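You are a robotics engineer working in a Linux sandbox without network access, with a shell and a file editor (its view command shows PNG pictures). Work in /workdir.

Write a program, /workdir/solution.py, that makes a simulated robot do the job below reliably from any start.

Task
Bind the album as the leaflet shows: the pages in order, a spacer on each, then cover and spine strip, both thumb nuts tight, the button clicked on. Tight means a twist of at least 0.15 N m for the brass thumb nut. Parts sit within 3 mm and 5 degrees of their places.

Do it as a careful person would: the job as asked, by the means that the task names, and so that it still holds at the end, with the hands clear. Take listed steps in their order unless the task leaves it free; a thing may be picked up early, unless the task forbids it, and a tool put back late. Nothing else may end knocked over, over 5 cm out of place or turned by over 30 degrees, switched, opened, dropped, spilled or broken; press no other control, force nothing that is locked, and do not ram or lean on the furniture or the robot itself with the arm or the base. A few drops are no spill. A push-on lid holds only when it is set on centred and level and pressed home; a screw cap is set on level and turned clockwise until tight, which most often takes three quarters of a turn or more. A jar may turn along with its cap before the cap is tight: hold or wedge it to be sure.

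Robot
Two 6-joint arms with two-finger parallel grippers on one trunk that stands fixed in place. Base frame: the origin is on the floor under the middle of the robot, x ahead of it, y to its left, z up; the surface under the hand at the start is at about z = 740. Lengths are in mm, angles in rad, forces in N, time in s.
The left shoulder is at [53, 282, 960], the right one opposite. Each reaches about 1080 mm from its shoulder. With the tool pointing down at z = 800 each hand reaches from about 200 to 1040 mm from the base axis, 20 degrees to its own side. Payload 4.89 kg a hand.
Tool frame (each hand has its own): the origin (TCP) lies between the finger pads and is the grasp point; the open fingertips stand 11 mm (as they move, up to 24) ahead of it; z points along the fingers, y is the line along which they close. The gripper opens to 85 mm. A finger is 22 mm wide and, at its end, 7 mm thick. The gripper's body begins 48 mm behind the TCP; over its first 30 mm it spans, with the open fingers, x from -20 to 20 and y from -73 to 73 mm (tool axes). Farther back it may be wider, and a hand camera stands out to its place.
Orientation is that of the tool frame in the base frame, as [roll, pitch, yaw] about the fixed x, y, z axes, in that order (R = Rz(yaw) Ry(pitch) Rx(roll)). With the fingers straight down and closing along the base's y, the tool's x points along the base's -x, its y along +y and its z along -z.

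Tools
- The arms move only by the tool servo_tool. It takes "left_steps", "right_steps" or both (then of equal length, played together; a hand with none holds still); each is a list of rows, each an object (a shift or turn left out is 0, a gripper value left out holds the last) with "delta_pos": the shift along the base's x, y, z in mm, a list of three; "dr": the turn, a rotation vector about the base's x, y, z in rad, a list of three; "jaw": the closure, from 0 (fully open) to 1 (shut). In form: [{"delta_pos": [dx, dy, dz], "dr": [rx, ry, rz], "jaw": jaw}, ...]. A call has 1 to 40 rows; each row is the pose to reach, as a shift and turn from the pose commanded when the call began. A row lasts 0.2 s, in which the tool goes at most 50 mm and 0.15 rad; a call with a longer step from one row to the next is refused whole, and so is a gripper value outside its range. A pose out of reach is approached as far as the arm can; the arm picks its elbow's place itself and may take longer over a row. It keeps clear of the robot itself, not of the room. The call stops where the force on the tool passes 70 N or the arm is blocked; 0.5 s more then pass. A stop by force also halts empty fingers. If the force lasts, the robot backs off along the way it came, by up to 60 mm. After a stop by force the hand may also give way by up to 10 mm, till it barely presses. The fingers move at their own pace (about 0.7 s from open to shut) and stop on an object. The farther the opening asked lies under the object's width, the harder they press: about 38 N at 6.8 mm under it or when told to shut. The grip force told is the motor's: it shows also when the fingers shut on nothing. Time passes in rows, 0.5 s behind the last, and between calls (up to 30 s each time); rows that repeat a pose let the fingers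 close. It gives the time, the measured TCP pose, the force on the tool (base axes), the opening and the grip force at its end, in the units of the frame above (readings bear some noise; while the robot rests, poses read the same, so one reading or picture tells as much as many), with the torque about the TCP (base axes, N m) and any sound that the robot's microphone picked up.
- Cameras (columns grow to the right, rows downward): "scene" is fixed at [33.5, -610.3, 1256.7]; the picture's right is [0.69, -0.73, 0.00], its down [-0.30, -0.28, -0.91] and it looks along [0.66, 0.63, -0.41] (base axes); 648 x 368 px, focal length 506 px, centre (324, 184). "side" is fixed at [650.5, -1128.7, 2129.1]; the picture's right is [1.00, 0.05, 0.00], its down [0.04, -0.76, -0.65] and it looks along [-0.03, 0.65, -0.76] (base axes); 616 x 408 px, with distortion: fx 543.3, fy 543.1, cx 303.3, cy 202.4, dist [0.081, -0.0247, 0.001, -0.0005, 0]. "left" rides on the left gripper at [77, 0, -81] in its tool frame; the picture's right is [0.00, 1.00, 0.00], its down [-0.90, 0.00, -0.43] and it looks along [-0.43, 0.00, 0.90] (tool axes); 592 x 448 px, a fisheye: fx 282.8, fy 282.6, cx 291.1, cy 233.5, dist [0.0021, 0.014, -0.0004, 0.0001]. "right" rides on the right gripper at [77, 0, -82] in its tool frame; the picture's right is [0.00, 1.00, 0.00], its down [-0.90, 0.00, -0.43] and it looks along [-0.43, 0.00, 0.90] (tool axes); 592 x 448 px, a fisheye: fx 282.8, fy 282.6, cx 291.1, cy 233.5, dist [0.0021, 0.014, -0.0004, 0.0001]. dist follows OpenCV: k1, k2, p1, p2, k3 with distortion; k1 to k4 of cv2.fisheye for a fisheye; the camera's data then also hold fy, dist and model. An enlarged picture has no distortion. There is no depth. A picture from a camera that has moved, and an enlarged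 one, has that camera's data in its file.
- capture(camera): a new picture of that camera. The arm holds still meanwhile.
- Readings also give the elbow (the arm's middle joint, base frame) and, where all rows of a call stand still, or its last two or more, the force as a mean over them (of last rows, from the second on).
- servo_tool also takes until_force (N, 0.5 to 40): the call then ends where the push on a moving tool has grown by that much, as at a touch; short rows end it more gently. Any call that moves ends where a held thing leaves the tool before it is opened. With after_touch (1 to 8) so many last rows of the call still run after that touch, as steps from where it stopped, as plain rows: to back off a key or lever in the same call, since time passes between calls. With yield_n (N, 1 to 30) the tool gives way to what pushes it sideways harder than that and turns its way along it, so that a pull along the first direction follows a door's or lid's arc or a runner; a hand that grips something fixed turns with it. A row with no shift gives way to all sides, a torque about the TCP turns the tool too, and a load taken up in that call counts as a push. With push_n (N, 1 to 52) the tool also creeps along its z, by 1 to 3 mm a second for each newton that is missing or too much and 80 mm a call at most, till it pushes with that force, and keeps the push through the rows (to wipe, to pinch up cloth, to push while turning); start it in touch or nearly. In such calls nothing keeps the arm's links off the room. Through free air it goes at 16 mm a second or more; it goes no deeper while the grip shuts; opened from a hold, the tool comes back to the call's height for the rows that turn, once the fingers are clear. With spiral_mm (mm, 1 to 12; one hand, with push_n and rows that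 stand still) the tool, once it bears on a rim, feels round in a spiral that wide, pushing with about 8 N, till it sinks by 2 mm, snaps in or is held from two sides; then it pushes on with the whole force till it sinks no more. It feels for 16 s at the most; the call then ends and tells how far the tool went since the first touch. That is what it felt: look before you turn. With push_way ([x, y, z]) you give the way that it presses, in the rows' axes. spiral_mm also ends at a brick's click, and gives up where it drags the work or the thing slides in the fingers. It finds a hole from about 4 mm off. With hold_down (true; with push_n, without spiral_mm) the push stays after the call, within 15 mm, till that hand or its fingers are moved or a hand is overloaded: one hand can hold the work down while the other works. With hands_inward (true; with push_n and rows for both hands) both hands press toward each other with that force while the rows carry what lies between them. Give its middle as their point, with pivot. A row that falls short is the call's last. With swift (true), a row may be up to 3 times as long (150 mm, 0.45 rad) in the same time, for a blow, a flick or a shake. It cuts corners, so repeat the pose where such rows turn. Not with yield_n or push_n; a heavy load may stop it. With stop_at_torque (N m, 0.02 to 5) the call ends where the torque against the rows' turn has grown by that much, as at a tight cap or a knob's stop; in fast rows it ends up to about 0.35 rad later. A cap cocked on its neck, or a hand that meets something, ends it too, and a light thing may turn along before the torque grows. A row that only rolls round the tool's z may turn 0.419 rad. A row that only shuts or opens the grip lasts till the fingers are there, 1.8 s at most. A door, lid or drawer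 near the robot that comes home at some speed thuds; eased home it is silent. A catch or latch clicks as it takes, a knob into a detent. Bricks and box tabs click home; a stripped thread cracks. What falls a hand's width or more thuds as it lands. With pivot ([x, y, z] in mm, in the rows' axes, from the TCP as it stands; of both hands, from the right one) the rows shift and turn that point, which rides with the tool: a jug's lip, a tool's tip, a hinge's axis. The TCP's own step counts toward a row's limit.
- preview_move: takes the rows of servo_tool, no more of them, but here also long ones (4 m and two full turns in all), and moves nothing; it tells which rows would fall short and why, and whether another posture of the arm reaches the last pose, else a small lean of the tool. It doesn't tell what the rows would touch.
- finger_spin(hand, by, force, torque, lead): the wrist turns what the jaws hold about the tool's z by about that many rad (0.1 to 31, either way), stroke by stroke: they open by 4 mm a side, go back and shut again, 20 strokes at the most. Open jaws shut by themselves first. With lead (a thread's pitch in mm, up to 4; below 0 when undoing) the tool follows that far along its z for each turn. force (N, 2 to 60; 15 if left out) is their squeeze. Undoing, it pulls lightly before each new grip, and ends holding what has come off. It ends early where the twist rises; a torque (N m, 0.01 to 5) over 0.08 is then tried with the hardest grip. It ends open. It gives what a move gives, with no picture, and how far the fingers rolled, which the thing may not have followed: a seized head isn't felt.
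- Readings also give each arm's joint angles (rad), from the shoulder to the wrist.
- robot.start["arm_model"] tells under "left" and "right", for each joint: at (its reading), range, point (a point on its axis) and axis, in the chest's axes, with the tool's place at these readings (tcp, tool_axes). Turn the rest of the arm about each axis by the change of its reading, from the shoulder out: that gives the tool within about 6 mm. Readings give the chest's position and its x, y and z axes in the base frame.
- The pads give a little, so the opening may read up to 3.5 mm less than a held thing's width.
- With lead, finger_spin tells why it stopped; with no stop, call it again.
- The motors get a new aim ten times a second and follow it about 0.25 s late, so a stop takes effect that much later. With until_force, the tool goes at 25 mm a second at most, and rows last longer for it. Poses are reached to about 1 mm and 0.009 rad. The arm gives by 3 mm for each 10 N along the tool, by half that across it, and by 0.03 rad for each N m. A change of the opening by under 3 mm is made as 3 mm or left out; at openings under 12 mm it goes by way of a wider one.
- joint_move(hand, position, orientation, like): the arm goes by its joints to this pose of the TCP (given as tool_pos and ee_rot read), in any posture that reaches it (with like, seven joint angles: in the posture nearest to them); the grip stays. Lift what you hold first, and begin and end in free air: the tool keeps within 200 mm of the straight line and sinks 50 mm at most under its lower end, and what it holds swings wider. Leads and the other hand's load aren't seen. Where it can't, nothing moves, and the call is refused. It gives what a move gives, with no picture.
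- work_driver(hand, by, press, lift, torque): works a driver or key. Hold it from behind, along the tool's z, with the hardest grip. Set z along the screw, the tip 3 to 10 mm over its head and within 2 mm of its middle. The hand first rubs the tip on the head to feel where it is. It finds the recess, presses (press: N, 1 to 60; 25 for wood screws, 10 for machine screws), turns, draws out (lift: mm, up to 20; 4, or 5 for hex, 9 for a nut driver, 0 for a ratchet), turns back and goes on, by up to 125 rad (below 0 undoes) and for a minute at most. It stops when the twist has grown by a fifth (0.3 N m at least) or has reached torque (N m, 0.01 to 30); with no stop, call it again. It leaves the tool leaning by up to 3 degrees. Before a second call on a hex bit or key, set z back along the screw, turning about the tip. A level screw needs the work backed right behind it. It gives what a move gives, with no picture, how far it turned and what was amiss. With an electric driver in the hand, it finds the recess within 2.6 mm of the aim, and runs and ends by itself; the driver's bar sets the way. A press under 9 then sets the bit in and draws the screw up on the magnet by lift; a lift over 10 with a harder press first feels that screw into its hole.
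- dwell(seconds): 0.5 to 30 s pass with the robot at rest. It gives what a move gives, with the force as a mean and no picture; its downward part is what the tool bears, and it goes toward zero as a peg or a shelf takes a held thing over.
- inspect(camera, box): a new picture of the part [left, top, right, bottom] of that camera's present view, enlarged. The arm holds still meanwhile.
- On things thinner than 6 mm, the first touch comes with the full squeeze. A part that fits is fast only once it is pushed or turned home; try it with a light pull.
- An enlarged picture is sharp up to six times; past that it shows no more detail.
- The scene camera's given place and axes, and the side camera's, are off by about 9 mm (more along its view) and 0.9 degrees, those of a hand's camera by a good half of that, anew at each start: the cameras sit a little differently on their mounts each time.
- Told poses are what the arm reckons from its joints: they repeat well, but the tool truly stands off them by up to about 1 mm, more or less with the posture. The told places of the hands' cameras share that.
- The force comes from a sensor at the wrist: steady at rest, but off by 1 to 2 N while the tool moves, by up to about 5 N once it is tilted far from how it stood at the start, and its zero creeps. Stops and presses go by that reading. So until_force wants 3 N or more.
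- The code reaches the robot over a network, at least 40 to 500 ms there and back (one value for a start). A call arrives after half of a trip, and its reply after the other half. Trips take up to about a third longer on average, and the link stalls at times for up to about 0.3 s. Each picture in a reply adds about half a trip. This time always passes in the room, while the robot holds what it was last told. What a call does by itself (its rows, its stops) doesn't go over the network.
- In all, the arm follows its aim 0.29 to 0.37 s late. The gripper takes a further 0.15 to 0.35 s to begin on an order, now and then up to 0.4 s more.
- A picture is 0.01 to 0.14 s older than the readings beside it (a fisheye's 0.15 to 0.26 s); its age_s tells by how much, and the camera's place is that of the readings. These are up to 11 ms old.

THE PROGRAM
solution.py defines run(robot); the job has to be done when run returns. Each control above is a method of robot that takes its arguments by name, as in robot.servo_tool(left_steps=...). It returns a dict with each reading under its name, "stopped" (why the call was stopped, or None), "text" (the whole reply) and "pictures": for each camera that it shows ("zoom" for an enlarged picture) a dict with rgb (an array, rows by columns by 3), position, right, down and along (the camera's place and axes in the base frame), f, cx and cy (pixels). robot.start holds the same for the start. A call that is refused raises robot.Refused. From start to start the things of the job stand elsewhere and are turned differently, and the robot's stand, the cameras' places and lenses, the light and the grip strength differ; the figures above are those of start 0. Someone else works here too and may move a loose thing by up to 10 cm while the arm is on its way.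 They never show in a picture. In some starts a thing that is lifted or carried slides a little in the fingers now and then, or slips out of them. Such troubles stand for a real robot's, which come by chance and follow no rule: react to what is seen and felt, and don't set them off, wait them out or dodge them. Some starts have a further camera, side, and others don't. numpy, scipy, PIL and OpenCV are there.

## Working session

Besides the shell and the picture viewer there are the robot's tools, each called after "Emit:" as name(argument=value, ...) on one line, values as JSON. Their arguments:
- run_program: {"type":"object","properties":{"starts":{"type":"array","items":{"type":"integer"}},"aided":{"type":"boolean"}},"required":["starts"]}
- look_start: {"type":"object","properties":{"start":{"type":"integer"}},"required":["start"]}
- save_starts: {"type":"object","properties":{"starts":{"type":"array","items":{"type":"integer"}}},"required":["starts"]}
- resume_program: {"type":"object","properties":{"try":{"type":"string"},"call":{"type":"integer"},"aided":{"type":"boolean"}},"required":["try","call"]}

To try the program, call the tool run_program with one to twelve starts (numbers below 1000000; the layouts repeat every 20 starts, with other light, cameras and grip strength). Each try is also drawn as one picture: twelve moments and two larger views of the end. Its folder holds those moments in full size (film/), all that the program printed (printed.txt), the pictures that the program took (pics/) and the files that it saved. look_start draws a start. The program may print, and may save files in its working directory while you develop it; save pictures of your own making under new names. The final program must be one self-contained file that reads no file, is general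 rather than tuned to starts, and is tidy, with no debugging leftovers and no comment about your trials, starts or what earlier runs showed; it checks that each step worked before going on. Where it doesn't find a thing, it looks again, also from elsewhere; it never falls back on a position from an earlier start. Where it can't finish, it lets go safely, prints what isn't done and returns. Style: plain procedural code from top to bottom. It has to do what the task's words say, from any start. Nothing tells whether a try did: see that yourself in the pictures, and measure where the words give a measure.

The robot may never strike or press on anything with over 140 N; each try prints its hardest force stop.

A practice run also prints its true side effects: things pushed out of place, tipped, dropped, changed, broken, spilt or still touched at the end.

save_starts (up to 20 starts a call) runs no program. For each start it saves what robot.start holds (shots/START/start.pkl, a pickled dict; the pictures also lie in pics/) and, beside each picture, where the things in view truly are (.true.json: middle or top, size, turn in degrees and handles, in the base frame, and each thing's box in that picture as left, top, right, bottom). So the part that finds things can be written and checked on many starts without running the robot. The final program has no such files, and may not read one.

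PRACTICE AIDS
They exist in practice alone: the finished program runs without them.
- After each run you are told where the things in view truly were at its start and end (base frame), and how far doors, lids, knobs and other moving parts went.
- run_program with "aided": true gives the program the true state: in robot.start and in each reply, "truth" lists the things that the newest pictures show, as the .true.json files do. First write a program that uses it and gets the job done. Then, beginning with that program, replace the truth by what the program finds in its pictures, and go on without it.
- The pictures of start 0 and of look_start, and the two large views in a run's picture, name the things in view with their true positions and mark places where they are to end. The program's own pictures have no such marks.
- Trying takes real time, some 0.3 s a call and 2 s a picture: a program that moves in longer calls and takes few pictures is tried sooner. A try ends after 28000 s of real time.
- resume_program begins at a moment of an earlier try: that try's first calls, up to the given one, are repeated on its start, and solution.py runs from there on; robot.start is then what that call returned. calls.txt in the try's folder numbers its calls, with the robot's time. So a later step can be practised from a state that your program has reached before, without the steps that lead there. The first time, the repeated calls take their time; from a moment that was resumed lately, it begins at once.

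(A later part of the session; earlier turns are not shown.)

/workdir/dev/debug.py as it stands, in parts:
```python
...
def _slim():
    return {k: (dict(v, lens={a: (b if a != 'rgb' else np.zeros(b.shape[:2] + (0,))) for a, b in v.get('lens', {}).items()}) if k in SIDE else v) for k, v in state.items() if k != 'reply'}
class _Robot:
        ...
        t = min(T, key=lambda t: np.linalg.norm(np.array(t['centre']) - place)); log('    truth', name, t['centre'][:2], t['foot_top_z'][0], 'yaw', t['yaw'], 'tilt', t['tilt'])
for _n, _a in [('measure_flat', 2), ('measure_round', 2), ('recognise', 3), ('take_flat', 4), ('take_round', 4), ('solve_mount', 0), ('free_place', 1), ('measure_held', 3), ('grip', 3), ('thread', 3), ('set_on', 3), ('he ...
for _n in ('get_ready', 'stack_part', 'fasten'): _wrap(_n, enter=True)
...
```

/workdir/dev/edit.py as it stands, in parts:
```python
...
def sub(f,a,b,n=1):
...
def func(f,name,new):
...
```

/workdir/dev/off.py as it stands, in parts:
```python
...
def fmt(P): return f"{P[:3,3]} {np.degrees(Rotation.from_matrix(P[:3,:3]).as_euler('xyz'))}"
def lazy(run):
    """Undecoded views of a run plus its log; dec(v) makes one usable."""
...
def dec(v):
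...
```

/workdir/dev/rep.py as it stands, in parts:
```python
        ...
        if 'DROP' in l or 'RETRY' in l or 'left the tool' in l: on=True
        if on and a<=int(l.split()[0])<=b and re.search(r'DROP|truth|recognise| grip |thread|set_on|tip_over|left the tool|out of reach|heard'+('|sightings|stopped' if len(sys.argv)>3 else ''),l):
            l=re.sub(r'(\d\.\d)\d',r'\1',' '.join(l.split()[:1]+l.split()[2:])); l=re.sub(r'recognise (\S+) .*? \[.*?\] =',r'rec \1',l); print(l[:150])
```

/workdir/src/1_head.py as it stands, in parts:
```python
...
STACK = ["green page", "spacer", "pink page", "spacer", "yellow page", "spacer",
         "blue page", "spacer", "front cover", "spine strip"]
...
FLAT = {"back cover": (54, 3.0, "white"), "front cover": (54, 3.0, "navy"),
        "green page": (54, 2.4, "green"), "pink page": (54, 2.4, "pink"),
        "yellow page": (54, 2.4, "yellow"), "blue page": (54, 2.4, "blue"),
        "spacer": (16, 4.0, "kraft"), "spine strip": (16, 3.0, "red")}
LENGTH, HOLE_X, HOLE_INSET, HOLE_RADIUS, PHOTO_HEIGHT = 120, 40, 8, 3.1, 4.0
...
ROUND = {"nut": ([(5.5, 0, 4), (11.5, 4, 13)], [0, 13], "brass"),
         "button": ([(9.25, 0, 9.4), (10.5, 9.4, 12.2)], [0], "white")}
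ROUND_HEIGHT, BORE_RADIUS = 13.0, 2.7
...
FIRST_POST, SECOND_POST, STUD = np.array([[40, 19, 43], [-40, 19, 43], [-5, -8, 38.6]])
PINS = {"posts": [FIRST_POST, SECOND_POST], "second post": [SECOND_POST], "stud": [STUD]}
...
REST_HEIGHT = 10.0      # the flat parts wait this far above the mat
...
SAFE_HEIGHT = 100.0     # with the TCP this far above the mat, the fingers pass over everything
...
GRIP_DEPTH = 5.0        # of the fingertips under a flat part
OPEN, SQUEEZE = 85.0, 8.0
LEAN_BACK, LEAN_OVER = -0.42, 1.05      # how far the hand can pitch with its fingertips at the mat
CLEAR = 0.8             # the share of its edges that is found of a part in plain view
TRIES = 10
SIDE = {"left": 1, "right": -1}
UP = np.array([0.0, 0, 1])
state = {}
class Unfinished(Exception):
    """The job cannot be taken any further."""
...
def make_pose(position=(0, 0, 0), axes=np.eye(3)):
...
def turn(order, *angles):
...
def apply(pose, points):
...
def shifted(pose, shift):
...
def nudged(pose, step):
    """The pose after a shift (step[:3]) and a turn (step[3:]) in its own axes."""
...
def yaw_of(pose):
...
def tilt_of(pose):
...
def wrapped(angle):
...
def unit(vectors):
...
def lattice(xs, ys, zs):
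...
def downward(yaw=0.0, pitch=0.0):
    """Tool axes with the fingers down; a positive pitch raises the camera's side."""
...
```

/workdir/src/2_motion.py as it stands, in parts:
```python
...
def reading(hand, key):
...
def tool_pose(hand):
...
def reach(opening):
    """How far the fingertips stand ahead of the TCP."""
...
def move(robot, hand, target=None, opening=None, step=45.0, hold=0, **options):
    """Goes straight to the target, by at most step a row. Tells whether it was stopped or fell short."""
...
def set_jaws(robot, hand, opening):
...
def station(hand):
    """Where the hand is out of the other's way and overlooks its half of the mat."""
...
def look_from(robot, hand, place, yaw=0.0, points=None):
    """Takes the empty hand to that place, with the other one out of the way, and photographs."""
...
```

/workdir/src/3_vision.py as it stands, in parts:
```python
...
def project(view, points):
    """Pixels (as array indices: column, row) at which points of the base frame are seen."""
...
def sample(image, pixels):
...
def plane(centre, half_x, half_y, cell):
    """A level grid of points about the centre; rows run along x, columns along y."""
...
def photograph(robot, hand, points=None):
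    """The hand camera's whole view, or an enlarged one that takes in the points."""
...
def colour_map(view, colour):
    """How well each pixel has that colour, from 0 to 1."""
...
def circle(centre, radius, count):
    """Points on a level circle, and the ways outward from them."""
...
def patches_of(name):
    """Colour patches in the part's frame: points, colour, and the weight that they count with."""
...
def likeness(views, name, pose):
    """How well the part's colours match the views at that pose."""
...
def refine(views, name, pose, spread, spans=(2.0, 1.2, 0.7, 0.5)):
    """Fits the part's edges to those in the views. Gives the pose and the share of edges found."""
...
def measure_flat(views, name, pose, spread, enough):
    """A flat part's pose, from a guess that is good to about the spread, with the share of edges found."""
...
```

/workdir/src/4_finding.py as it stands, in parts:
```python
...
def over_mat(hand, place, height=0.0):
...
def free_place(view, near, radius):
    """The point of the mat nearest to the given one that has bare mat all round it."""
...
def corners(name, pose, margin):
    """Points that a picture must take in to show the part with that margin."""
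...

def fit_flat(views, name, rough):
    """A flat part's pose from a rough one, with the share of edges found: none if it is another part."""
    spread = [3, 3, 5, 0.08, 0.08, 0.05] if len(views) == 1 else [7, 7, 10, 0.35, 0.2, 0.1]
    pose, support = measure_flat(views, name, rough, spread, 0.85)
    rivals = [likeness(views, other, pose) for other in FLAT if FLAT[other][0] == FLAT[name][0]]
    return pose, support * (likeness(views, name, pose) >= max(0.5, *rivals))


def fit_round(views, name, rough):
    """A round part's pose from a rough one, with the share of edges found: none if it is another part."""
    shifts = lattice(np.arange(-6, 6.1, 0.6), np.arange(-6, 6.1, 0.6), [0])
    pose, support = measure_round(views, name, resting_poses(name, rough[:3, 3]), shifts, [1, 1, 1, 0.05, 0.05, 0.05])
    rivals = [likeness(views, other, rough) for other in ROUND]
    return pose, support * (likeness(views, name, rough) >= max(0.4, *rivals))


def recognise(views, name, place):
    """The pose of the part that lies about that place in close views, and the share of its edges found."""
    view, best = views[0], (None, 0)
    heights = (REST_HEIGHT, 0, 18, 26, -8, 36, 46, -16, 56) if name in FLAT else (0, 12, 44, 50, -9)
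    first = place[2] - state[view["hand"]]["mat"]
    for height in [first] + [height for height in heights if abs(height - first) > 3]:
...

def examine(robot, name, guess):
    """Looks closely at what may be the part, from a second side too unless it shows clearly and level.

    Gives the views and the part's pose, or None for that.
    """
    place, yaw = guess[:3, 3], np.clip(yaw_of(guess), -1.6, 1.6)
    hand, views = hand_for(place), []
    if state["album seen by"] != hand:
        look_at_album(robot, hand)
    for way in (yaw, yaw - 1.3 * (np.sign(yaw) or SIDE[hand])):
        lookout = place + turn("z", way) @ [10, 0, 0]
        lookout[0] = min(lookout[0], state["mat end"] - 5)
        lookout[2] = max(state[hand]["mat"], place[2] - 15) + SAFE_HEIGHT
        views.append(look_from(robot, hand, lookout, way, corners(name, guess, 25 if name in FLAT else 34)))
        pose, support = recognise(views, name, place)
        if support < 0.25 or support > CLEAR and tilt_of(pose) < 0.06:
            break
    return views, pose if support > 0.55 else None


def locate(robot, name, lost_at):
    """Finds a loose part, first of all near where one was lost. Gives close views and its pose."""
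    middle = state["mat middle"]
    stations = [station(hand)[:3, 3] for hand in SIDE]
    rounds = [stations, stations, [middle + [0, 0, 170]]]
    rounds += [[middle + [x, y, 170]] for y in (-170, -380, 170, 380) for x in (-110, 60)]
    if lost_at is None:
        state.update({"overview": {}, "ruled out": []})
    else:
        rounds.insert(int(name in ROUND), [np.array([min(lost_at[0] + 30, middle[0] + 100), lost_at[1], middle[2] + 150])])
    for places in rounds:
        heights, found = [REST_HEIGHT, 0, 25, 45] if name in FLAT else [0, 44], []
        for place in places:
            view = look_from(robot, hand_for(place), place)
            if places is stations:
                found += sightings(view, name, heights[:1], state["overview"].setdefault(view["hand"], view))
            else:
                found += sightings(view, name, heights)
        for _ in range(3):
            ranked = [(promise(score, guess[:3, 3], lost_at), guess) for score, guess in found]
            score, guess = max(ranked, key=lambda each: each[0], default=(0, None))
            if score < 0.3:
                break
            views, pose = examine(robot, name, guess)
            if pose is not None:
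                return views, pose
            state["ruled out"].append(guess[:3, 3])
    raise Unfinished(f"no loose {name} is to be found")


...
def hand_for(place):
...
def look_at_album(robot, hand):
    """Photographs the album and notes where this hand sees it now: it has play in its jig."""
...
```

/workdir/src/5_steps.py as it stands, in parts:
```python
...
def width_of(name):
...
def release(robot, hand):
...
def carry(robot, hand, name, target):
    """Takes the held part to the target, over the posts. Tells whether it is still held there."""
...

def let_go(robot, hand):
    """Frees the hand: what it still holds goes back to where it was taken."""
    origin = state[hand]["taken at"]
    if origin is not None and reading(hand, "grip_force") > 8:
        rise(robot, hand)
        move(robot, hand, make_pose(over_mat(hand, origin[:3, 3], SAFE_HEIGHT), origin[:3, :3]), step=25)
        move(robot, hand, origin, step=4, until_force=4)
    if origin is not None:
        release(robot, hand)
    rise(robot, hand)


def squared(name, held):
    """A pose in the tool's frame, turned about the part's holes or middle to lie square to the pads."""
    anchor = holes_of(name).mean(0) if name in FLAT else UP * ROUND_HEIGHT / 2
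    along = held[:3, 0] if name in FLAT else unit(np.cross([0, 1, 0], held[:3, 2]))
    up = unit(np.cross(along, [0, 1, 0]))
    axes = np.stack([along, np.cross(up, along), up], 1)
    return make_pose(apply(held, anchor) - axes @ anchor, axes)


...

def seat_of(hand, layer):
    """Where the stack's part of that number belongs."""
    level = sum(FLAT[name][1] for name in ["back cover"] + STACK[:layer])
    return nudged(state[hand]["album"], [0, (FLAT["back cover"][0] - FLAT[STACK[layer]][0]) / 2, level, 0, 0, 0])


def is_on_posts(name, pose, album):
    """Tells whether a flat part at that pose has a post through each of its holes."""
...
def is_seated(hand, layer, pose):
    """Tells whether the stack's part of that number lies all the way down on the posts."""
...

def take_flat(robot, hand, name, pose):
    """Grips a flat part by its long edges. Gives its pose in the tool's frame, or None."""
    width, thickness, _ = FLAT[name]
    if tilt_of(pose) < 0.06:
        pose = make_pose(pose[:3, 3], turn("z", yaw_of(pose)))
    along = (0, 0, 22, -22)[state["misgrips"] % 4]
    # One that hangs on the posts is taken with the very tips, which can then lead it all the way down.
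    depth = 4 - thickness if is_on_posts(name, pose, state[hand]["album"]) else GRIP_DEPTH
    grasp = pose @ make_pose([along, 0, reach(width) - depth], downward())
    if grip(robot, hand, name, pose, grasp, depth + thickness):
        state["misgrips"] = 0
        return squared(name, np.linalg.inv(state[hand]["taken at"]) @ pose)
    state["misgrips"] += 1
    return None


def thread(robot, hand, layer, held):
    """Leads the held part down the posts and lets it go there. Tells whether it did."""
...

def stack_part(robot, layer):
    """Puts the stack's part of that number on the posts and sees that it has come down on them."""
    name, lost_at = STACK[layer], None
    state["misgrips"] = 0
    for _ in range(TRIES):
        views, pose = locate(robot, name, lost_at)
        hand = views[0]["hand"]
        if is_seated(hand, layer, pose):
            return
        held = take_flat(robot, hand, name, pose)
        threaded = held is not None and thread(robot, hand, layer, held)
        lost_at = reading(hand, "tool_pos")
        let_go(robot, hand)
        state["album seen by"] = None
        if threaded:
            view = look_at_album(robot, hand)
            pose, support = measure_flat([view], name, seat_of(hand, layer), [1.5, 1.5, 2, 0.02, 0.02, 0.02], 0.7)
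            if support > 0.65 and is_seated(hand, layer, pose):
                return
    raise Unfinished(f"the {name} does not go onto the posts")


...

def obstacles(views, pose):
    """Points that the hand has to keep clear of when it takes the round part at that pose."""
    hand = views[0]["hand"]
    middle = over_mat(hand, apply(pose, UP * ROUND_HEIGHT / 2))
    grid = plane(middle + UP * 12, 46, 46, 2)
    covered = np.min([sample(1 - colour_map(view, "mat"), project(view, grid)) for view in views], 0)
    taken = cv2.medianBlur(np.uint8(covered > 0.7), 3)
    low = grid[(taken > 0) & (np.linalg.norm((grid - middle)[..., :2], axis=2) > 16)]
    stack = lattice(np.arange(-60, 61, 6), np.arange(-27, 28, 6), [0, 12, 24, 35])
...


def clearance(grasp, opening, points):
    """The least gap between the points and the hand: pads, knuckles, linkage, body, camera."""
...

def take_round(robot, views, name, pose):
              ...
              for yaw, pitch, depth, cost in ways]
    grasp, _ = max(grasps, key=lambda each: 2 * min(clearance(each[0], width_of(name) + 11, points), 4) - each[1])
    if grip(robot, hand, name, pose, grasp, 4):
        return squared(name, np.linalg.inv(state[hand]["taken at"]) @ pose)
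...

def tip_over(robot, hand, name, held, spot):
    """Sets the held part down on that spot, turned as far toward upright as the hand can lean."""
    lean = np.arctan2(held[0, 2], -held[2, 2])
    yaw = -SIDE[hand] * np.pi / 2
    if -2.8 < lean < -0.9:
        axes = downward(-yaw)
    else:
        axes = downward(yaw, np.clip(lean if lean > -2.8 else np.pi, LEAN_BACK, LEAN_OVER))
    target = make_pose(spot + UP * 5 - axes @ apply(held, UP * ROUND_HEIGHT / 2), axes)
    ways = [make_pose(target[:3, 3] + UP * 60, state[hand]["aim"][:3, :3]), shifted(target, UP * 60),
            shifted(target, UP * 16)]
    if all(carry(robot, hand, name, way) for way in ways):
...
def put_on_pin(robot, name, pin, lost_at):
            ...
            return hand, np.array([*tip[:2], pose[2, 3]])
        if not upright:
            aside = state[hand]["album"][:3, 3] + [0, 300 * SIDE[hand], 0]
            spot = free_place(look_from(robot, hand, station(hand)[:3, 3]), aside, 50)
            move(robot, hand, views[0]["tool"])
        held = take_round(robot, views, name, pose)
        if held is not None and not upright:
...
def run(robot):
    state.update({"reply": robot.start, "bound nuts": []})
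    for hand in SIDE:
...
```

```bash
cd /workdir; cp -r src /tmp/src_015; cat > /tmp/e.py <<'EOF'
exec(open('/workdir/dev/edit.py').read())
func('3_vision.py','search','''
def scores_about(views, name, pose, steps):
    """How well a flat part's colours match the views after each of these steps from the pose."""
    turns = Rotation.from_rotvec(steps[:, 3:]).as_matrix().transpose(0, 2, 1)
    scores = np.zeros(len(steps))
    for view in views:
        eye = apply(np.linalg.inv(pose), view["camera"][:3, 3])
        facing = np.clip(4 * turns[:, 2] @ unit(eye), 0, 1)
        for points, colour, weight in patches_of(name):
            if colour != "mat":
                pixels = project(view, apply(pose, points @ turns + steps[:, None, :3]))
                scores += facing * weight * sample(colour_map(view, colour), pixels).mean(1)
    return scores


def search(views, name, pose, spread, seed=0):
    """The pose near the given one whose colour patches match best, by a narrowing random search."""
    random = np.random.default_rng(seed)
    mean, scatter = np.zeros(6), np.diag(np.square(spread))
    for _ in range(12):
        steps = random.multivariate_normal(mean, scatter, 400)
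        scores = scores_about(views, name, pose, steps) - 0.003 * np.sum(np.square(steps / spread), 1)
        best = steps[np.argsort(-scores)[:40]]
        mean, scatter = best.mean(0), 0.8 * np.cov(best.T) + 0.2 * scatter
    return nudged(pose, mean)
''')
func('4_finding.py','fit_flat','''
def fit_flat(views, name, rough):
    """A flat part's pose from a rough one, with the share of edges found: none if it is another part."""
    views = [view for view in views if unit((view["camera"] - rough)[:3, 3]) @ rough[:3, 2] > 0.25] or views
    pose, support = measure_flat(views, name, rough, [3, 3, 5, 0.08, 0.08, 0.05], 0.85)
    rivals = [likeness(views, other, pose) for other in FLAT if FLAT[other][0] == FLAT[name][0]]
    return pose, support * (likeness(views, name, pose) >= max(0.5, *rivals))


def recognise_leaning(views, name, guess):
    """The pose of a flat part that lies about the guess at any slope, and the share of its edges found."""
    guess = make_pose(over_mat(views[0]["hand"], guess[:3, 3], 26), guess[:3, :3])
    steps = np.random.default_rng(0).uniform(-1, 1, (2500, 6)) * [30, 25, 28, 0.3, 0.15, 0.1]
    roughs = []
    for roll, yaw, _ in lattice([0, -0.55, 0.55, -1.1, 1.1], [0, np.pi] if FLAT[name][0] > 20 else [0], [0]):
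        start, tilted = nudged(guess, [0, 0, 0, 0, 0, yaw]), steps + [0, 0, 0, roll, 0, 0]
        start = nudged(start, tilted[scores_about(views, name, start, tilted).argmax()])
        roughs.append(search(views, name, start, [5, 4, 4, 0.2, 0.15, 0.08]))
    roughs.sort(key=lambda rough: -scores_about(views, name, rough, np.zeros((1, 6)))[0])
    return max((fit_flat(views, name, rough) for rough in roughs[:3]), key=lambda fit: fit[1])
''')
func('4_finding.py','examine','''
def examine(robot, name, guess):
    """Looks closely at what may be the part, from its sides too unless it shows clearly and level.

    Gives the views and the part's pose, or None for that.
    """
    place, yaw = guess[:3, 3], wrapped(2 * yaw_of(guess) + 1.2) / 2 - 0.6
    hand, views = hand_for(place), []
    if state["album seen by"] != hand:
        look_at_album(robot, hand)
    for way in (yaw, yaw - 1.1 * SIDE[hand], yaw + 1.1 * SIDE[hand]):
        lookout = place + turn("z", way) @ [10, 0, 0]
        lookout[0] = min(lookout[0], state["mat end"] - 5)
        lookout[2] = max(state[hand]["mat"], place[2] - 15) + SAFE_HEIGHT
        points = corners(name, guess, 22 if name in FLAT and not views else 36)
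        views.append(look_from(robot, hand, lookout, max(way, -2.4), points))
        if name in FLAT and len(views) > 1:
            pose, support = recognise_leaning(views, name, guess)
        else:
            pose, support = recognise(views, name, place)
        if support > CLEAR and (tilt_of(pose) < 0.06 or len(views) > 1) or name in ROUND and support < 0.3:
            break
    return views, pose if support > 0.55 else None
''')
s=open('/workdir/src/5_steps.py').read()
s=re.sub(r'holding\(hand, name\)','holding(hand)',s); open('/workdir/src/5_steps.py','w').write(s)
func('5_steps.py','obstacles',''); func('5_steps.py','clearance','')
func('5_steps.py','holding','''
def holding(hand):
    return reading(hand, "grip_force") > 6


def level_of(layer):
    """How high the stack's part of that number belongs, in the back cover's frame."""
    return sum(FLAT[name][1] for name in ["back cover"] + STACK[:layer])


def album_points(hand):
    """Points on the album as far as it is bound, and on its jig."""
    def block(half_x, low_y, high_y, top):
        return lattice(np.linspace(-half_x, half_x, 21), np.linspace(low_y, high_y, 10), np.linspace(0, top, 4))

    done = STACK[:state["stacked"]]
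    level = level_of(len(done))
    face = level_of(len(done) - 1) if done and FLAT[done[-1]][0] < 20 else level
    jig = block(71, -33, 33, 5)
    points = [block(60, -27, 27, face), block(60, 11, 27, level), jig[np.abs(jig[:, 0]) > 48]]
    if done and "front cover" not in done:
        points.append(block(33, -22, 8, face + PHOTO_HEIGHT))
    for tip in PINS["posts"] + PINS["stud"] * ("front cover" in done):
        points += [circle(tip - UP * depth, 3, 8)[0] for depth in range(0, 40, 8)]
    nuts = [circle(nut + UP * height, 12, 12)[0] for nut in state["bound nuts"] for height in (4, ROUND_HEIGHT)]
    return np.vstack([apply(state[hand]["album"], np.vstack(points)), *nuts])


def is_hidden_by(name, pose, view, points):
    """For each point, whether the view shows the part at that pose in its place."""
    if name in ROUND:
        return np.linalg.norm((points - apply(pose, UP * ROUND_HEIGHT / 2))[..., :2], axis=-1) < 16
    width, thickness, _ = FLAT[name]
    eye, points = (apply(np.linalg.inv(pose), each) - UP * thickness / 2 for each in (view["camera"][:3, 3], points))
    crossings = eye + (points - eye) * eye[2] / (eye[2] - points[..., 2:])
    return (np.abs(crossings[..., :2]) < [LENGTH / 2 + 3, width / 2 + 3]).all(-1)


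def obstacles(views, name, pose):
    """Points that the hand has to keep clear of when it takes the part at that pose."""
    hand = views[0]["hand"]
    middle = over_mat(hand, pose[:3, 3])
    grid = plane(middle + UP * (REST_HEIGHT + 1), 76, 76, 2)
    covered = np.min([sample(1 - colour_map(view, "mat"), project(view, grid)) for view in views], 0) > 0.7
    hidden = np.all([is_hidden_by(name, pose, view, grid) for view in views], 0)
    low = grid[cv2.medianBlur(np.uint8(covered & ~hidden), 3) > 0]
    # The leaflet leans back from beyond the mat's far edge.
    leaflet = lattice([state["mat end"] + 15], middle[1] + np.arange(-120, 121, 8), np.arange(0, 250, 8))
    leaflet += leaflet[:, 2:] * [0.55, 0, 0] + UP * middle[2]
    return np.vstack([low, low - UP * 6, album_points(hand), leaflet])


def clearance(grasp, opening, points):
    """The least gap between the points and the hand: pads, knuckles, linkage, body, camera."""
    half = opening / 2
    boxes = np.array([[(-11, half - 2, 0), (11, half + 7.5, 38)], [(-11, half, 17), (11, half + 14, 38)],
                      [(-20, -1, 38), (20, half + 31, 94)], [(-42, -1, 94), (42, 42, 250)],
                      [(42, -1, 83), (100, 22, 128)]])
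    x, y, z = apply(np.linalg.inv(grasp), points).T
    local = np.stack([x, np.abs(y), reach(opening) - z], 1)[:, None]
    return np.maximum(boxes[:, 0] - local, local - boxes[:, 1]).max(2).min()


def misgrips_at(grasp):
    """How often a grasp like this one has failed."""
    return sum(np.linalg.norm((grasp - other)[:3, 3]) + 20 * np.linalg.norm((grasp - other)[:3, :3]) < 12
               for other in state["misgrips"])
''')
func('5_steps.py','grip','''
def grip(robot, hand, name, pose, grasp, width, opening, spare):
    """Grips the part that lies at that pose, where it is that wide. Tells whether the fingers hold it.

    They may meet the ground up to spare mm short of the grasp, and then close just above it.
    """
    back = -grasp[:3, 2]
    approach = shifted(grasp, back * (24 if tilt_of(pose) < 0.1 else 36))
    move(robot, hand, make_pose([*approach[:2, 3], max(approach[2, 3], state[hand]["aim"][2, 3])], grasp[:3, :3]),
         opening)
    state["misgrips"].append(grasp)
    if move(robot, hand, approach, step=5, hold=2, until_force=6):
        return False
    view = photograph(robot, hand, corners(name, pose, 8))
    is_edge_on = name in FLAT and pose[:3, 2] @ back < 0.7
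    if not is_edge_on and refine([view], name, pose, [1.5, 1.5, 1.5, 0.03, 0.03, 0.03])[1] < 0.4:
        return False
    if move(robot, hand, grasp, step=3, until_force=4):
        if (tool_pose(hand) - grasp)[:3, 3] @ back > spare:
            return False
        move(robot, hand, shifted(state[hand]["aim"], back * (reach(width) - reach(opening))))
    set_jaws(robot, hand, width - (SQUEEZE if name in FLAT else HARD_SQUEEZE))
    state[hand]["taken at"] = tool_pose(hand)
    if holding(hand) and reading(hand, "width") < width + 2.5:
        if not move(robot, hand, shifted(state[hand]["aim"], UP * 8), step=5, until_force=12) and holding(hand):
            state["misgrips"] = []
            return True
    release(robot, hand)
    return False
''')
sub('5_steps.py','def let_go(robot, hand):','''def spot_aside(robot, hand):
    """A bare spot on this hand's side of the mat. The hand comes back from looking for it."""
    start, near = state[hand]["aim"], state[hand]["album"][:3, 3] + [10, 320 * SIDE[hand], 0]
    spot = free_place(look_from(robot, hand, station(hand)[:3, 3]), near, 60)
    move(robot, hand, start)
    return spot


def set_down(robot, hand, name, target):
    """Takes the held part over to the target, turns it there, and lets it go on the mat."""
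    above = shifted(target, UP * 75)
    ways = [make_pose(above[:3, 3], state[hand]["aim"][:3, :3]), above, shifted(target, UP * 16)]
    if all(carry(robot, hand, name, way) for way in ways):
        move(robot, hand, target, step=1.5, until_force=4)
        release(robot, hand)
        move(robot, hand, nudged(state[hand]["aim"], [0, 0, -30, 0, 0, 0]), step=5)


def let_go(robot, hand):''')
sub('5_steps.py','''    up = unit(np.cross(along, [0, 1, 0]))
''','''    up = unit(np.cross(along, [0, 1, 0]))
    up *= np.sign(up @ held[:3, 2])
''')
func('5_steps.py','seat_of','''
def seat_of(hand, layer):
    """Where the stack's part of that number belongs."""
    inset = (FLAT["back cover"][0] - FLAT[STACK[layer]][0]) / 2
    return nudged(state[hand]["album"], [0, inset, level_of(layer), 0, 0, 0])
''')
func('5_steps.py','take_flat','''
def flat_grasps(hand, name, pose):
    """Ways to grip a flat part: grasp, width there, opening, depth that can be spared, cost.

    It is taken by its long edges; one that stands steep, by the faces at its raised edge.
    """
    width, thickness, _ = FLAT[name]
    along = pose[:3, 0] * (1 if abs(yaw_of(pose)) < 2.3 else -1)
    across = unit(np.cross(UP, along))
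    frame = make_pose(apply(pose, UP * thickness / 2), np.stack([along, across, np.cross(along, across)], 1))
    _, run, climb = pose[:3, 1] @ frame[:3, :3] * np.copysign(1, pose[:3, 1] @ frame[:3, 2])
    ways = []
    if climb < 0.7:
        span, sag = width * abs(run) + thickness * climb, (width * climb + thickness * abs(run)) / 2
        # Off its rests it is taken with the very tips, which then catch nothing that lies under it.
        depth = GRIP_DEPTH if abs(pose[2, 3] - state[hand]["mat"] - REST_HEIGHT) < 1.6 else 4 - thickness
        ways += [(make_pose([0, aside, reach(span) - sag - depth], downward()), span, span + 11,
                  depth + thickness, 4 * climb + abs(aside) / 5) for aside in (0, -3.5, 3.5)]
    if climb > 0.5:
        # The fingers swing it up about its lower edge, off whatever it leans on.
        lean = np.arctan2(run, climb)
        raised = np.sign(lean) * np.clip(abs(lean) - 0.15, 0, 0.42)
        opening = min(2 * width * np.sin(abs(lean - raised)) + 18, OPEN)
        bite = max(10, width * (1 - np.cos(lean - raised)) + reach(0) - reach(opening) + 5)
        foot = make_pose(np.array([0, run, climb]) * -width / 2, turn("x", -raised))
        ways.append((foot @ make_pose(UP * (width - bite + reach(0)), downward()), thickness + PHOTO_HEIGHT,
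                     opening, 4, 2.2))
    return [(frame @ shifted(grasp, [x, 0, 0]), *rest, cost + abs(x) / 30)
            for grasp, *rest, cost in ways for x in np.linspace(-56, 56, 29)]


def drag_clear(robot, hand, name, pose):
    """Slides a flat part down its slope, or away from the posts, with the shut fingertips."""
    album = state[hand]["album"]
    away = album[:3, 1] * np.sign(apply(np.linalg.inv(album), pose[:3, 3])[1] - FIRST_POST[1])
    way = unit(pose[:3, 2] * [1, 1, 0]) if tilt_of(pose) > 0.35 else away
    top = apply(pose, [0, 4 * (name == "front cover"), FLAT[name][1]])
    touch = make_pose(top + UP * reach(0), downward(wrapped(2 * yaw_of(pose)) / 2))
    move(robot, hand, make_pose(over_mat(hand, top, SAFE_HEIGHT), touch[:3, :3]), 0, hold=5)
    if move(robot, hand, shifted(touch, UP * -4), step=4, until_force=4):
        move(robot, hand, shifted(state[hand]["aim"], way * 16), step=2, push_n=3)


def lay_flat(robot, hand, name, held, spot):
    """Lays down a flat part that is held askew. One held by its faces is leant so that it falls face up."""
    is_pinched = reading(hand, "width") < 8
    axes = turn("ZX", -np.pi / 2, 0.6 * np.sign(held[1, 2]) * is_pinched) @ downward()
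    hanging = apply(held, corners(name, np.eye(4), 0))[:, 2].max()
    set_down(robot, hand, name, make_pose(spot + UP * 3 - axes[:, 2] * max(hanging, reach(0)), axes))


def take_flat(robot, views, name, pose):
    """Grips a flat part by its long edges and gives its pose in the tool's frame.

    One that leans or is hemmed in is only laid better; then, as after a failed grip, None is given.
    """
    hand = views[0]["hand"]
    if tilt_of(pose) < 0.05:
        pose = make_pose(pose[:3, 3], turn("z", yaw_of(pose)))
    points, ways = obstacles(views, name, pose), flat_grasps(hand, name, pose)
    rooms = [min(clearance(nudged(grasp, [0, 0, 1.5 - spare + reach(width) - reach(opening), 0, 0, 0]), opening, points),
                 0.5) for grasp, width, opening, spare, _ in ways]
    best = np.argmax([2 * room - way[-1] - 2 * misgrips_at(way[0]) for room, way in zip(rooms, ways)])
    grasp, on_posts = ways[best][0], is_on_posts(name, pose, state[hand]["album"])
    if not on_posts and len(state["misgrips"]) % 3 == (0 if rooms[best] < -2 else 2):
        state["misgrips"].append(np.eye(4))
        return drag_clear(robot, hand, name, pose)

    held = np.linalg.inv(grasp) @ pose
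    is_askew = (abs(held[1, 2]) > 0.1 or abs(held[0, 3]) > 30) and not on_posts
    spot = spot_aside(robot, hand) if is_askew else None
    if not grip(robot, hand, name, pose, *ways[best][:4]):
        return None
    held = np.linalg.inv(state[hand]["taken at"]) @ pose
    return lay_flat(robot, hand, name, held, spot) if is_askew else squared(name, held)
''')
func('5_steps.py','stack_part','''
def stack_part(robot, layer):
    """Puts the stack's part of that number on the posts and sees that it has come down on them."""
    name, lost_at = STACK[layer], None
    for _ in range(TRIES):
        views, pose = locate(robot, name, lost_at)
        hand = views[0]["hand"]
        if is_seated(hand, layer, pose):
            return
        held = take_flat(robot, views, name, pose)
        threaded = held is not None and thread(robot, hand, layer, held)
        lost_at = reading(hand, "tool_pos")
        let_go(robot, hand)
        state["album seen by"] = None
        if threaded:
            view = look_at_album(robot, hand)
            pose, support = measure_flat([view], name, seat_of(hand, layer), [1.5, 1.5, 2, 0.02, 0.02, 0.02], 0.7)
            if support > 0.65 and is_seated(hand, layer, pose):
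                return
    raise Unfinished(f"the {name} does not go onto the posts")
''')
sub('5_steps.py','obstacles(views, pose)','obstacles(views, name, pose)')
sub('5_steps.py','''    grasp, _ = max(grasps, key=lambda each: 2 * min(clearance(each[0], width_of(name) + 11, points), 4) - each[1])
    if grip(robot, hand, name, pose, grasp, 4):''','''    opening = width_of(name) + 11
    merits = [2 * min(clearance(grasp, opening, points), 4) - cost - 3 * misgrips_at(grasp) for grasp, cost in grasps]
    if grip(robot, hand, name, pose, grasps[np.argmax(merits)][0], width_of(name), opening, 4):''')
func('5_steps.py','tip_over','''
def tip_over(robot, hand, name, held, spot):
    """Sets the held part down on that spot, turned as far toward upright as the hand can lean."""
    lean = np.arctan2(held[0, 2], -held[2, 2])
    yaw = -SIDE[hand] * np.pi / 2
    if -2.8 < lean < -0.9:
        axes = downward(-yaw)
    else:
        axes = downward(yaw, np.clip(lean if lean > -2.8 else np.pi, LEAN_BACK, LEAN_OVER))
    set_down(robot, hand, name, make_pose(spot + UP * 5 - axes @ apply(held, UP * ROUND_HEIGHT / 2), axes))
''')
sub('5_steps.py','''        if not upright:
            aside = state[hand]["album"][:3, 3] + [0, 300 * SIDE[hand], 0]
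            spot = free_place(look_from(robot, hand, station(hand)[:3, 3]), aside, 50)
            move(robot, hand, views[0]["tool"])
''','''        spot = None if upright else spot_aside(robot, hand)
''')
sub('5_steps.py','''            stack_part(robot, layer)
''','''            stack_part(robot, layer)
            state["stacked"] += 1
''')
sub('5_steps.py','''state.update({"reply": robot.start, "bound nuts": []})''','''state.update({"reply": robot.start, "stacked": 0, "bound nuts": []})''')
sub('4_finding.py','''{"overview": {}, "ruled out": []}''','''{"overview": {}, "ruled out": [], "misgrips": []}''')
sub('1_head.py','OPEN, SQUEEZE = 85.0, 8.0','OPEN, SQUEEZE, HARD_SQUEEZE = 85.0, 8.0, 10.5')
sub('dev/debug.py',"('take_flat', 4), ('take_round', 4), ","('recognise_leaning', 2), ('drag_clear', 3), ('lay_flat', 4), ")
sub('dev/debug.py',"('grip', 3)","('grip', 8)")
sub('dev/debug.py',"for k, v in state.items() if k != 'reply'}","for k, v in state.items() if k not in ('reply', 'overview')}")
sub('dev/rep.py',"tip_over|","tip_over|drag_clear|lay_flat|")
EOF
python3 /tmp/e.py; dev/build.sh dev/debug.py dev/drops.py
cat > /tmp/a.py <<'EOF'
exec(open('/workdir/dev/off.py').read())
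for r,ns,name,g,k in [('015_start23',(28,29),'green page',(604,-31,774),0),('015_start24',(65,66),'pink page',(660,-26,774),2),('015_start36',(72,73),'yellow page',(687,48,758),4),('015_start37',(49,50),'pink page',(610,-9,774),2),('015_start38',(45,46),'pink page',(570,54,748),2),('015_start39',(95,96),'spacer',(557,-21,793),7),('015_start33',(49,),'pink page',(611,32,748),2)]:
    V_,L=lazy(r); vs=[dec(V_[n]) for n in ns]; t=time.time(); state['stacked']=k; h=vs[0]['hand']
    p,s=recognise_leaning(vs,name,make_pose(g)); print(r[9:],fmt(p),'%.2f %.1fs'%(s,time.time()-t)); t=time.time()
    points, ways = obstacles(vs, name, p), flat_grasps(h, name, p)
    rooms = [min(clearance(nudged(grasp, [0, 0, 1.5 - spare + reach(width) - reach(opening), 0, 0, 0]), opening, points),0.5) for grasp, width, opening, spare, _ in ways]
    b=np.argmax([2*room-way[-1] for room,way in zip(rooms,ways)]); print('     ',fmt(ways[b][0]),np.array(ways[b][1:]),'room %.1f'%rooms[b],'%.1fs'%(time.time()-t))
EOF
python3 /tmp/a.py
```

```text
1416 solution.py
23 [603.35 -22.64 786.26] [54.67  0.03 -0.03] 0.82 3.7s
      [603.38 -11.55 826.93] [-155.94   -0.03  179.97] [ 6.4  39.11  4.    2.2 ] room 0.5 0.0s
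24 [655.72 -24.63 790.79] [48.16  0.08 -0.06] 0.97 2.4s
      [655.79 -16.12 832.85] [-155.94   -0.08  179.94] [ 6.4  50.97  4.    2.2 ] room 0.5 0.0s
36 [686.79  53.95 772.94] [-64.39  -0.09  -1.63] 0.84 3.6s
      [678.53  47.07 814.03] [162.98   0.09 178.37] [ 6.4  34.14  4.    2.47] room 0.5 0.1s
37 [611.23   4.93 772.29] [-60.65  -0.02  -0.6 ] 0.99 3.2s
      [611.12  -4.85 812.84] [159.24   0.02 179.4 ] [ 6.4  34.14  4.    2.2 ] room 0.5 0.1s
38 [570.2   55.27 754.77] [12.89  0.06  1.09] 0.97 2.3s
      [574.22  55.07 767.58] [ 180.     -0.06 -178.91] [53.17 64.17  4.    1.03] room 0.5 0.2s
39 [559.32 -22.3  788.96] [-27.1   -0.09  -0.25] 0.98 1.0s
      [607.29 -21.6  809.69] [180.     0.09 179.75] [16.07 27.07  4.    3.42] room 0.5 0.2s
33 [612.4   32.19 748.57] [ 0.09  0.13 -0.2 ] 1.00 1.2s
      [612.46  35.69 767.22] [180.    -0.13 179.8 ] [54.   65.    4.    0.71] room -3.5 0.2s
```

```bash
cd /workdir; cat dev/build.sh; wc -l src/*.py solution.py; cat src/1_head.py src/2_motion.py
```

```text
#!/bin/bash
# build.sh [extra files...]: the program plus development add-ons
cd /workdir; cat src/*.py "$@" > solution.py; python3 -m py_compile solution.py && python3 -m pyflakes solution.py 2>/dev/null; rm -rf __pycache__; wc -l solution.py
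   114 src/1_head.py
    83 src/2_motion.py
   362 src/3_vision.py
   269 src/4_finding.py
   497 src/5_steps.py
  1416 solution.py
  2741 total
"""Binds the album: pages and spacers onto the posts, cover, spine strip, two thumb nuts, button.

Lengths are in mm. A pose is a 4 x 4 matrix. A part's frame has its origin under the part's
middle, z up, and, on the flat parts, x along the length and y toward the spine.
"""
import re

import cv2
import numpy as np
from scipy.optimize import least_squares
from scipy.spatial.transform import Rotation

# The leaflet's steps 2 to 11.
STACK = ["green page", "spacer", "pink page", "spacer", "yellow page", "spacer",
         "blue page", "spacer", "front cover", "spine strip"]

# Flat parts: width, thickness, colour.
FLAT = {"back cover": (54, 3.0, "white"), "front cover": (54, 3.0, "navy"),
        "green page": (54, 2.4, "green"), "pink page": (54, 2.4, "pink"),
        "yellow page": (54, 2.4, "yellow"), "blue page": (54, 2.4, "blue"),
        "spacer": (16, 4.0, "kraft"), "spine strip": (16, 3.0, "red")}
LENGTH, HOLE_X, HOLE_INSET, HOLE_RADIUS, PHOTO_HEIGHT = 120, 40, 8, 3.1, 4.0

# Round parts: cylinders as (radius, bottom, top), heights at which the bore opens, colour.
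ROUND = {"nut": ([(5.5, 0, 4), (11.5, 4, 13)], [0, 13], "brass"),
         "button": ([(9.25, 0, 9.4), (10.5, 9.4, 12.2)], [0], "white")}
ROUND_HEIGHT, BORE_RADIUS = 13.0, 2.7

# The tips of the posts and of the front cover's stud, in the back cover's frame, and the ones
# that the album is measured by as the nuts cover them.
FIRST_POST, SECOND_POST, STUD = np.array([[40, 19, 43], [-40, 19, 43], [-5, -8, 38.6]])
PINS = {"posts": [FIRST_POST, SECOND_POST], "second post": [SECOND_POST], "stud": [STUD]}
# How far under its pin's tip the underside of a round part is when that is home.
HOME_DEPTH = {"nut": 8.4, "button": 7.0}
THREAD_PITCH, NUT_TORQUE = 0.8, 0.25

# Colours: ranges of hue (degrees), saturation, and brightness relative to the mat.
COLOURS = {"mat": ((132, 180), (0.22, 1), (0, 1.9)), "green": ((75, 118), (0.25, 1), (0.7, 9)),
           "pink": ((-55, 2), (0.07, 0.42), (1.2, 9)), "red": ((-12, 12), (0.5, 1), (0.4, 9)),
           "yellow": ((44, 62), (0.35, 1), (1, 9)), "kraft": ((26, 43), (0.35, 1), (0.8, 9)),
           "blue": ((185, 222), (0.22, 1), (1.5, 9)), "navy": ((210, 240), (0.25, 1), (0.2, 1.7)),
           "brass": ((32, 68), (0.3, 1), (0.5, 9)), "white": ((-180, 360), (-1, 0.27), (1.3, 9))}

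MAT_HEIGHT = 749.0      # first guess, until a hand has felt the mat
MAT_BLUE = 0.81         # the mat's blue over its green under neutral light
REST_HEIGHT = 10.0      # the flat parts wait this far above the mat
JIG_HEIGHT = 12.0       # and the back cover this far
SAFE_HEIGHT = 100.0     # with the TCP this far above the mat, the fingers pass over everything
CARRY_HEIGHT = 66.0     # of the fingertips above the mat, with a part between them
GRIP_DEPTH = 5.0        # of the fingertips under a flat part
OPEN, SQUEEZE, HARD_SQUEEZE = 85.0, 8.0, 10.5
LEAN_BACK, LEAN_OVER = -0.42, 1.05      # how far the hand can pitch with its fingertips at the mat
CLEAR = 0.8             # the share of its edges that is found of a part in plain view
TRIES = 10
SIDE = {"left": 1, "right": -1}
UP = np.array([0.0, 0, 1])

state = {}


class Unfinished(Exception):
    """The job cannot be taken any further."""


# ---------------------------------------------------------------- poses

def make_pose(position=(0, 0, 0), axes=np.eye(3)):
    pose = np.eye(4)
    pose[:3, :3], pose[:3, 3] = axes, position
    return pose


def turn(order, *angles):
    return Rotation.from_euler(order, angles).as_matrix().reshape(3, 3)


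def apply(pose, points):
    return np.asarray(points, float) @ pose[:3, :3].T + pose[:3, 3]


def shifted(pose, shift):
    return make_pose(pose[:3, 3] + shift, pose[:3, :3])


def nudged(pose, step):
    """The pose after a shift (step[:3]) and a turn (step[3:]) in its own axes."""
    return pose @ make_pose(step[:3], Rotation.from_rotvec(step[3:]).as_matrix())


def yaw_of(pose):
    return np.arctan2(-pose[0, 1], pose[1, 1])


def tilt_of(pose):
    return np.arccos(np.clip(pose[2, 2], -1, 1))


def wrapped(angle):
    return (angle + np.pi) % (2 * np.pi) - np.pi


def unit(vectors):
    return vectors / np.maximum(np.linalg.norm(vectors, axis=-1, keepdims=True), 1e-9)


def lattice(xs, ys, zs):
    return np.stack(np.meshgrid(xs, ys, zs, indexing="ij"), -1).reshape(-1, 3).astype(float)


def downward(yaw=0.0, pitch=0.0):
    """Tool axes with the fingers down; a positive pitch raises the camera's side."""
    return turn("ZY", yaw, pitch) @ np.diag([-1.0, 1, -1])



# ---------------------------------------------------------------- moving

def reading(hand, key):
    return np.asarray(state["reply"][f"{hand}_{key}"], float)


def tool_pose(hand):
    return make_pose(reading(hand, "tool_pos"), turn("xyz", *reading(hand, "ee_rot")))


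def reach(opening):
    """How far the fingertips stand ahead of the TCP."""
    return np.interp(opening, [0, 16, 22, 35, 54, 70, 85], [23.9, 24.3, 24.3, 23.4, 20.3, 16.3, 11.2])


def move_by(robot, hand, shift, spin, opening=None, step=45.0, hold=0, **options):
    aim = state[hand]["aim"]
    target = make_pose(aim[:3, 3] + shift, Rotation.from_rotvec(spin).as_matrix() @ aim[:3, :3])
    count = int(np.clip(np.ceil(max(np.linalg.norm(shift) / step, np.linalg.norm(spin) / 0.14)), 1, 40 - hold))
    jaw = {} if opening is None else {"jaw": float(np.clip(1 - opening / OPEN, 0, 1))}
    rows = [{"delta_pos": (shift * share).tolist(), "dr": (spin * share).tolist(), **jaw}
            for share in np.minimum(np.arange(1, count + hold + 1) / count, 1)]
    state["reply"] = reply = robot.servo_tool(**{hand + "_steps": rows}, **options)
    for sound in re.findall(r"\b(snap|click|pop)\b", " ".join(re.findall(r"heard:.*", reply["text"]))):
        state["clicked"] = sound != "pop"

    # Rows count from the commanded pose, so that is what is kept track of.
    stopped, reached = bool(reply["stopped"]) or "out of reach" in reply["text"], tool_pose(hand)
    astray = Rotation.from_matrix(reached[:3, :3] @ target[:3, :3].T).magnitude() > 0.025
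    share = 1.0 if stopped or "push_n" in options else 0.3
    state[hand]["aim"] = reached if astray else shifted(target, share * (reached - target)[:3, 3])
    return stopped


def move(robot, hand, target=None, opening=None, step=45.0, hold=0, **options):
    """Goes straight to the target, by at most step a row. Tells whether it was stopped or fell short."""
    aim = state[hand]["aim"]
    target = aim if target is None else target
    if abs(yaw_of(target) - yaw_of(aim)) > 3 and abs(wrapped(yaw_of(target) - yaw_of(aim))) > 0.2:
        # The wrist can't turn through the back, so it goes by way of the front.
        unwind(robot, hand)
        aim = state[hand]["aim"]
    spin = Rotation.from_matrix(target[:3, :3] @ aim[:3, :3].T).as_rotvec()
    return move_by(robot, hand, (target - aim)[:3, 3], spin, opening, step, hold, **options)


def set_jaws(robot, hand, opening):
    move(robot, hand, opening=opening, hold=3)


def rise(robot, hand, height=SAFE_HEIGHT, step=20.0):
    """Goes straight up until the TCP is that high above the mat."""
    aim = state[hand]["aim"]
    missing = state[hand]["mat"] + height - aim[2, 3]
    if missing > 3:
        move(robot, hand, shifted(aim, UP * missing), step=step)


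def unwind(robot, hand):
    """Turns the hand about the vertical until the wrist is in the middle of its range."""
    move_by(robot, hand, np.zeros(3), -UP * reading(hand, "joint angles")[-1])


def station(hand):
    """Where the hand is out of the other's way and overlooks its half of the mat."""
    return make_pose(state["mat middle"] + [30, 260 * SIDE[hand], 240], downward())


def park(robot, hand):
    if np.linalg.norm((state[hand]["aim"] - station(hand))[:3, 3]) > 5:
        rise(robot, hand)
        move(robot, hand, station(hand), OPEN, hold=2)


def look_from(robot, hand, place, yaw=0.0, points=None):
    """Takes the empty hand to that place, with the other one out of the way, and photographs."""
    park(robot, "left" if hand == "right" else "right")
    rise(robot, hand)
    if move(robot, hand, make_pose(place, downward(yaw)), OPEN, hold=2):
        raise Unfinished(f"the {hand} hand met something on its way")
    return photograph(robot, hand, points)
```

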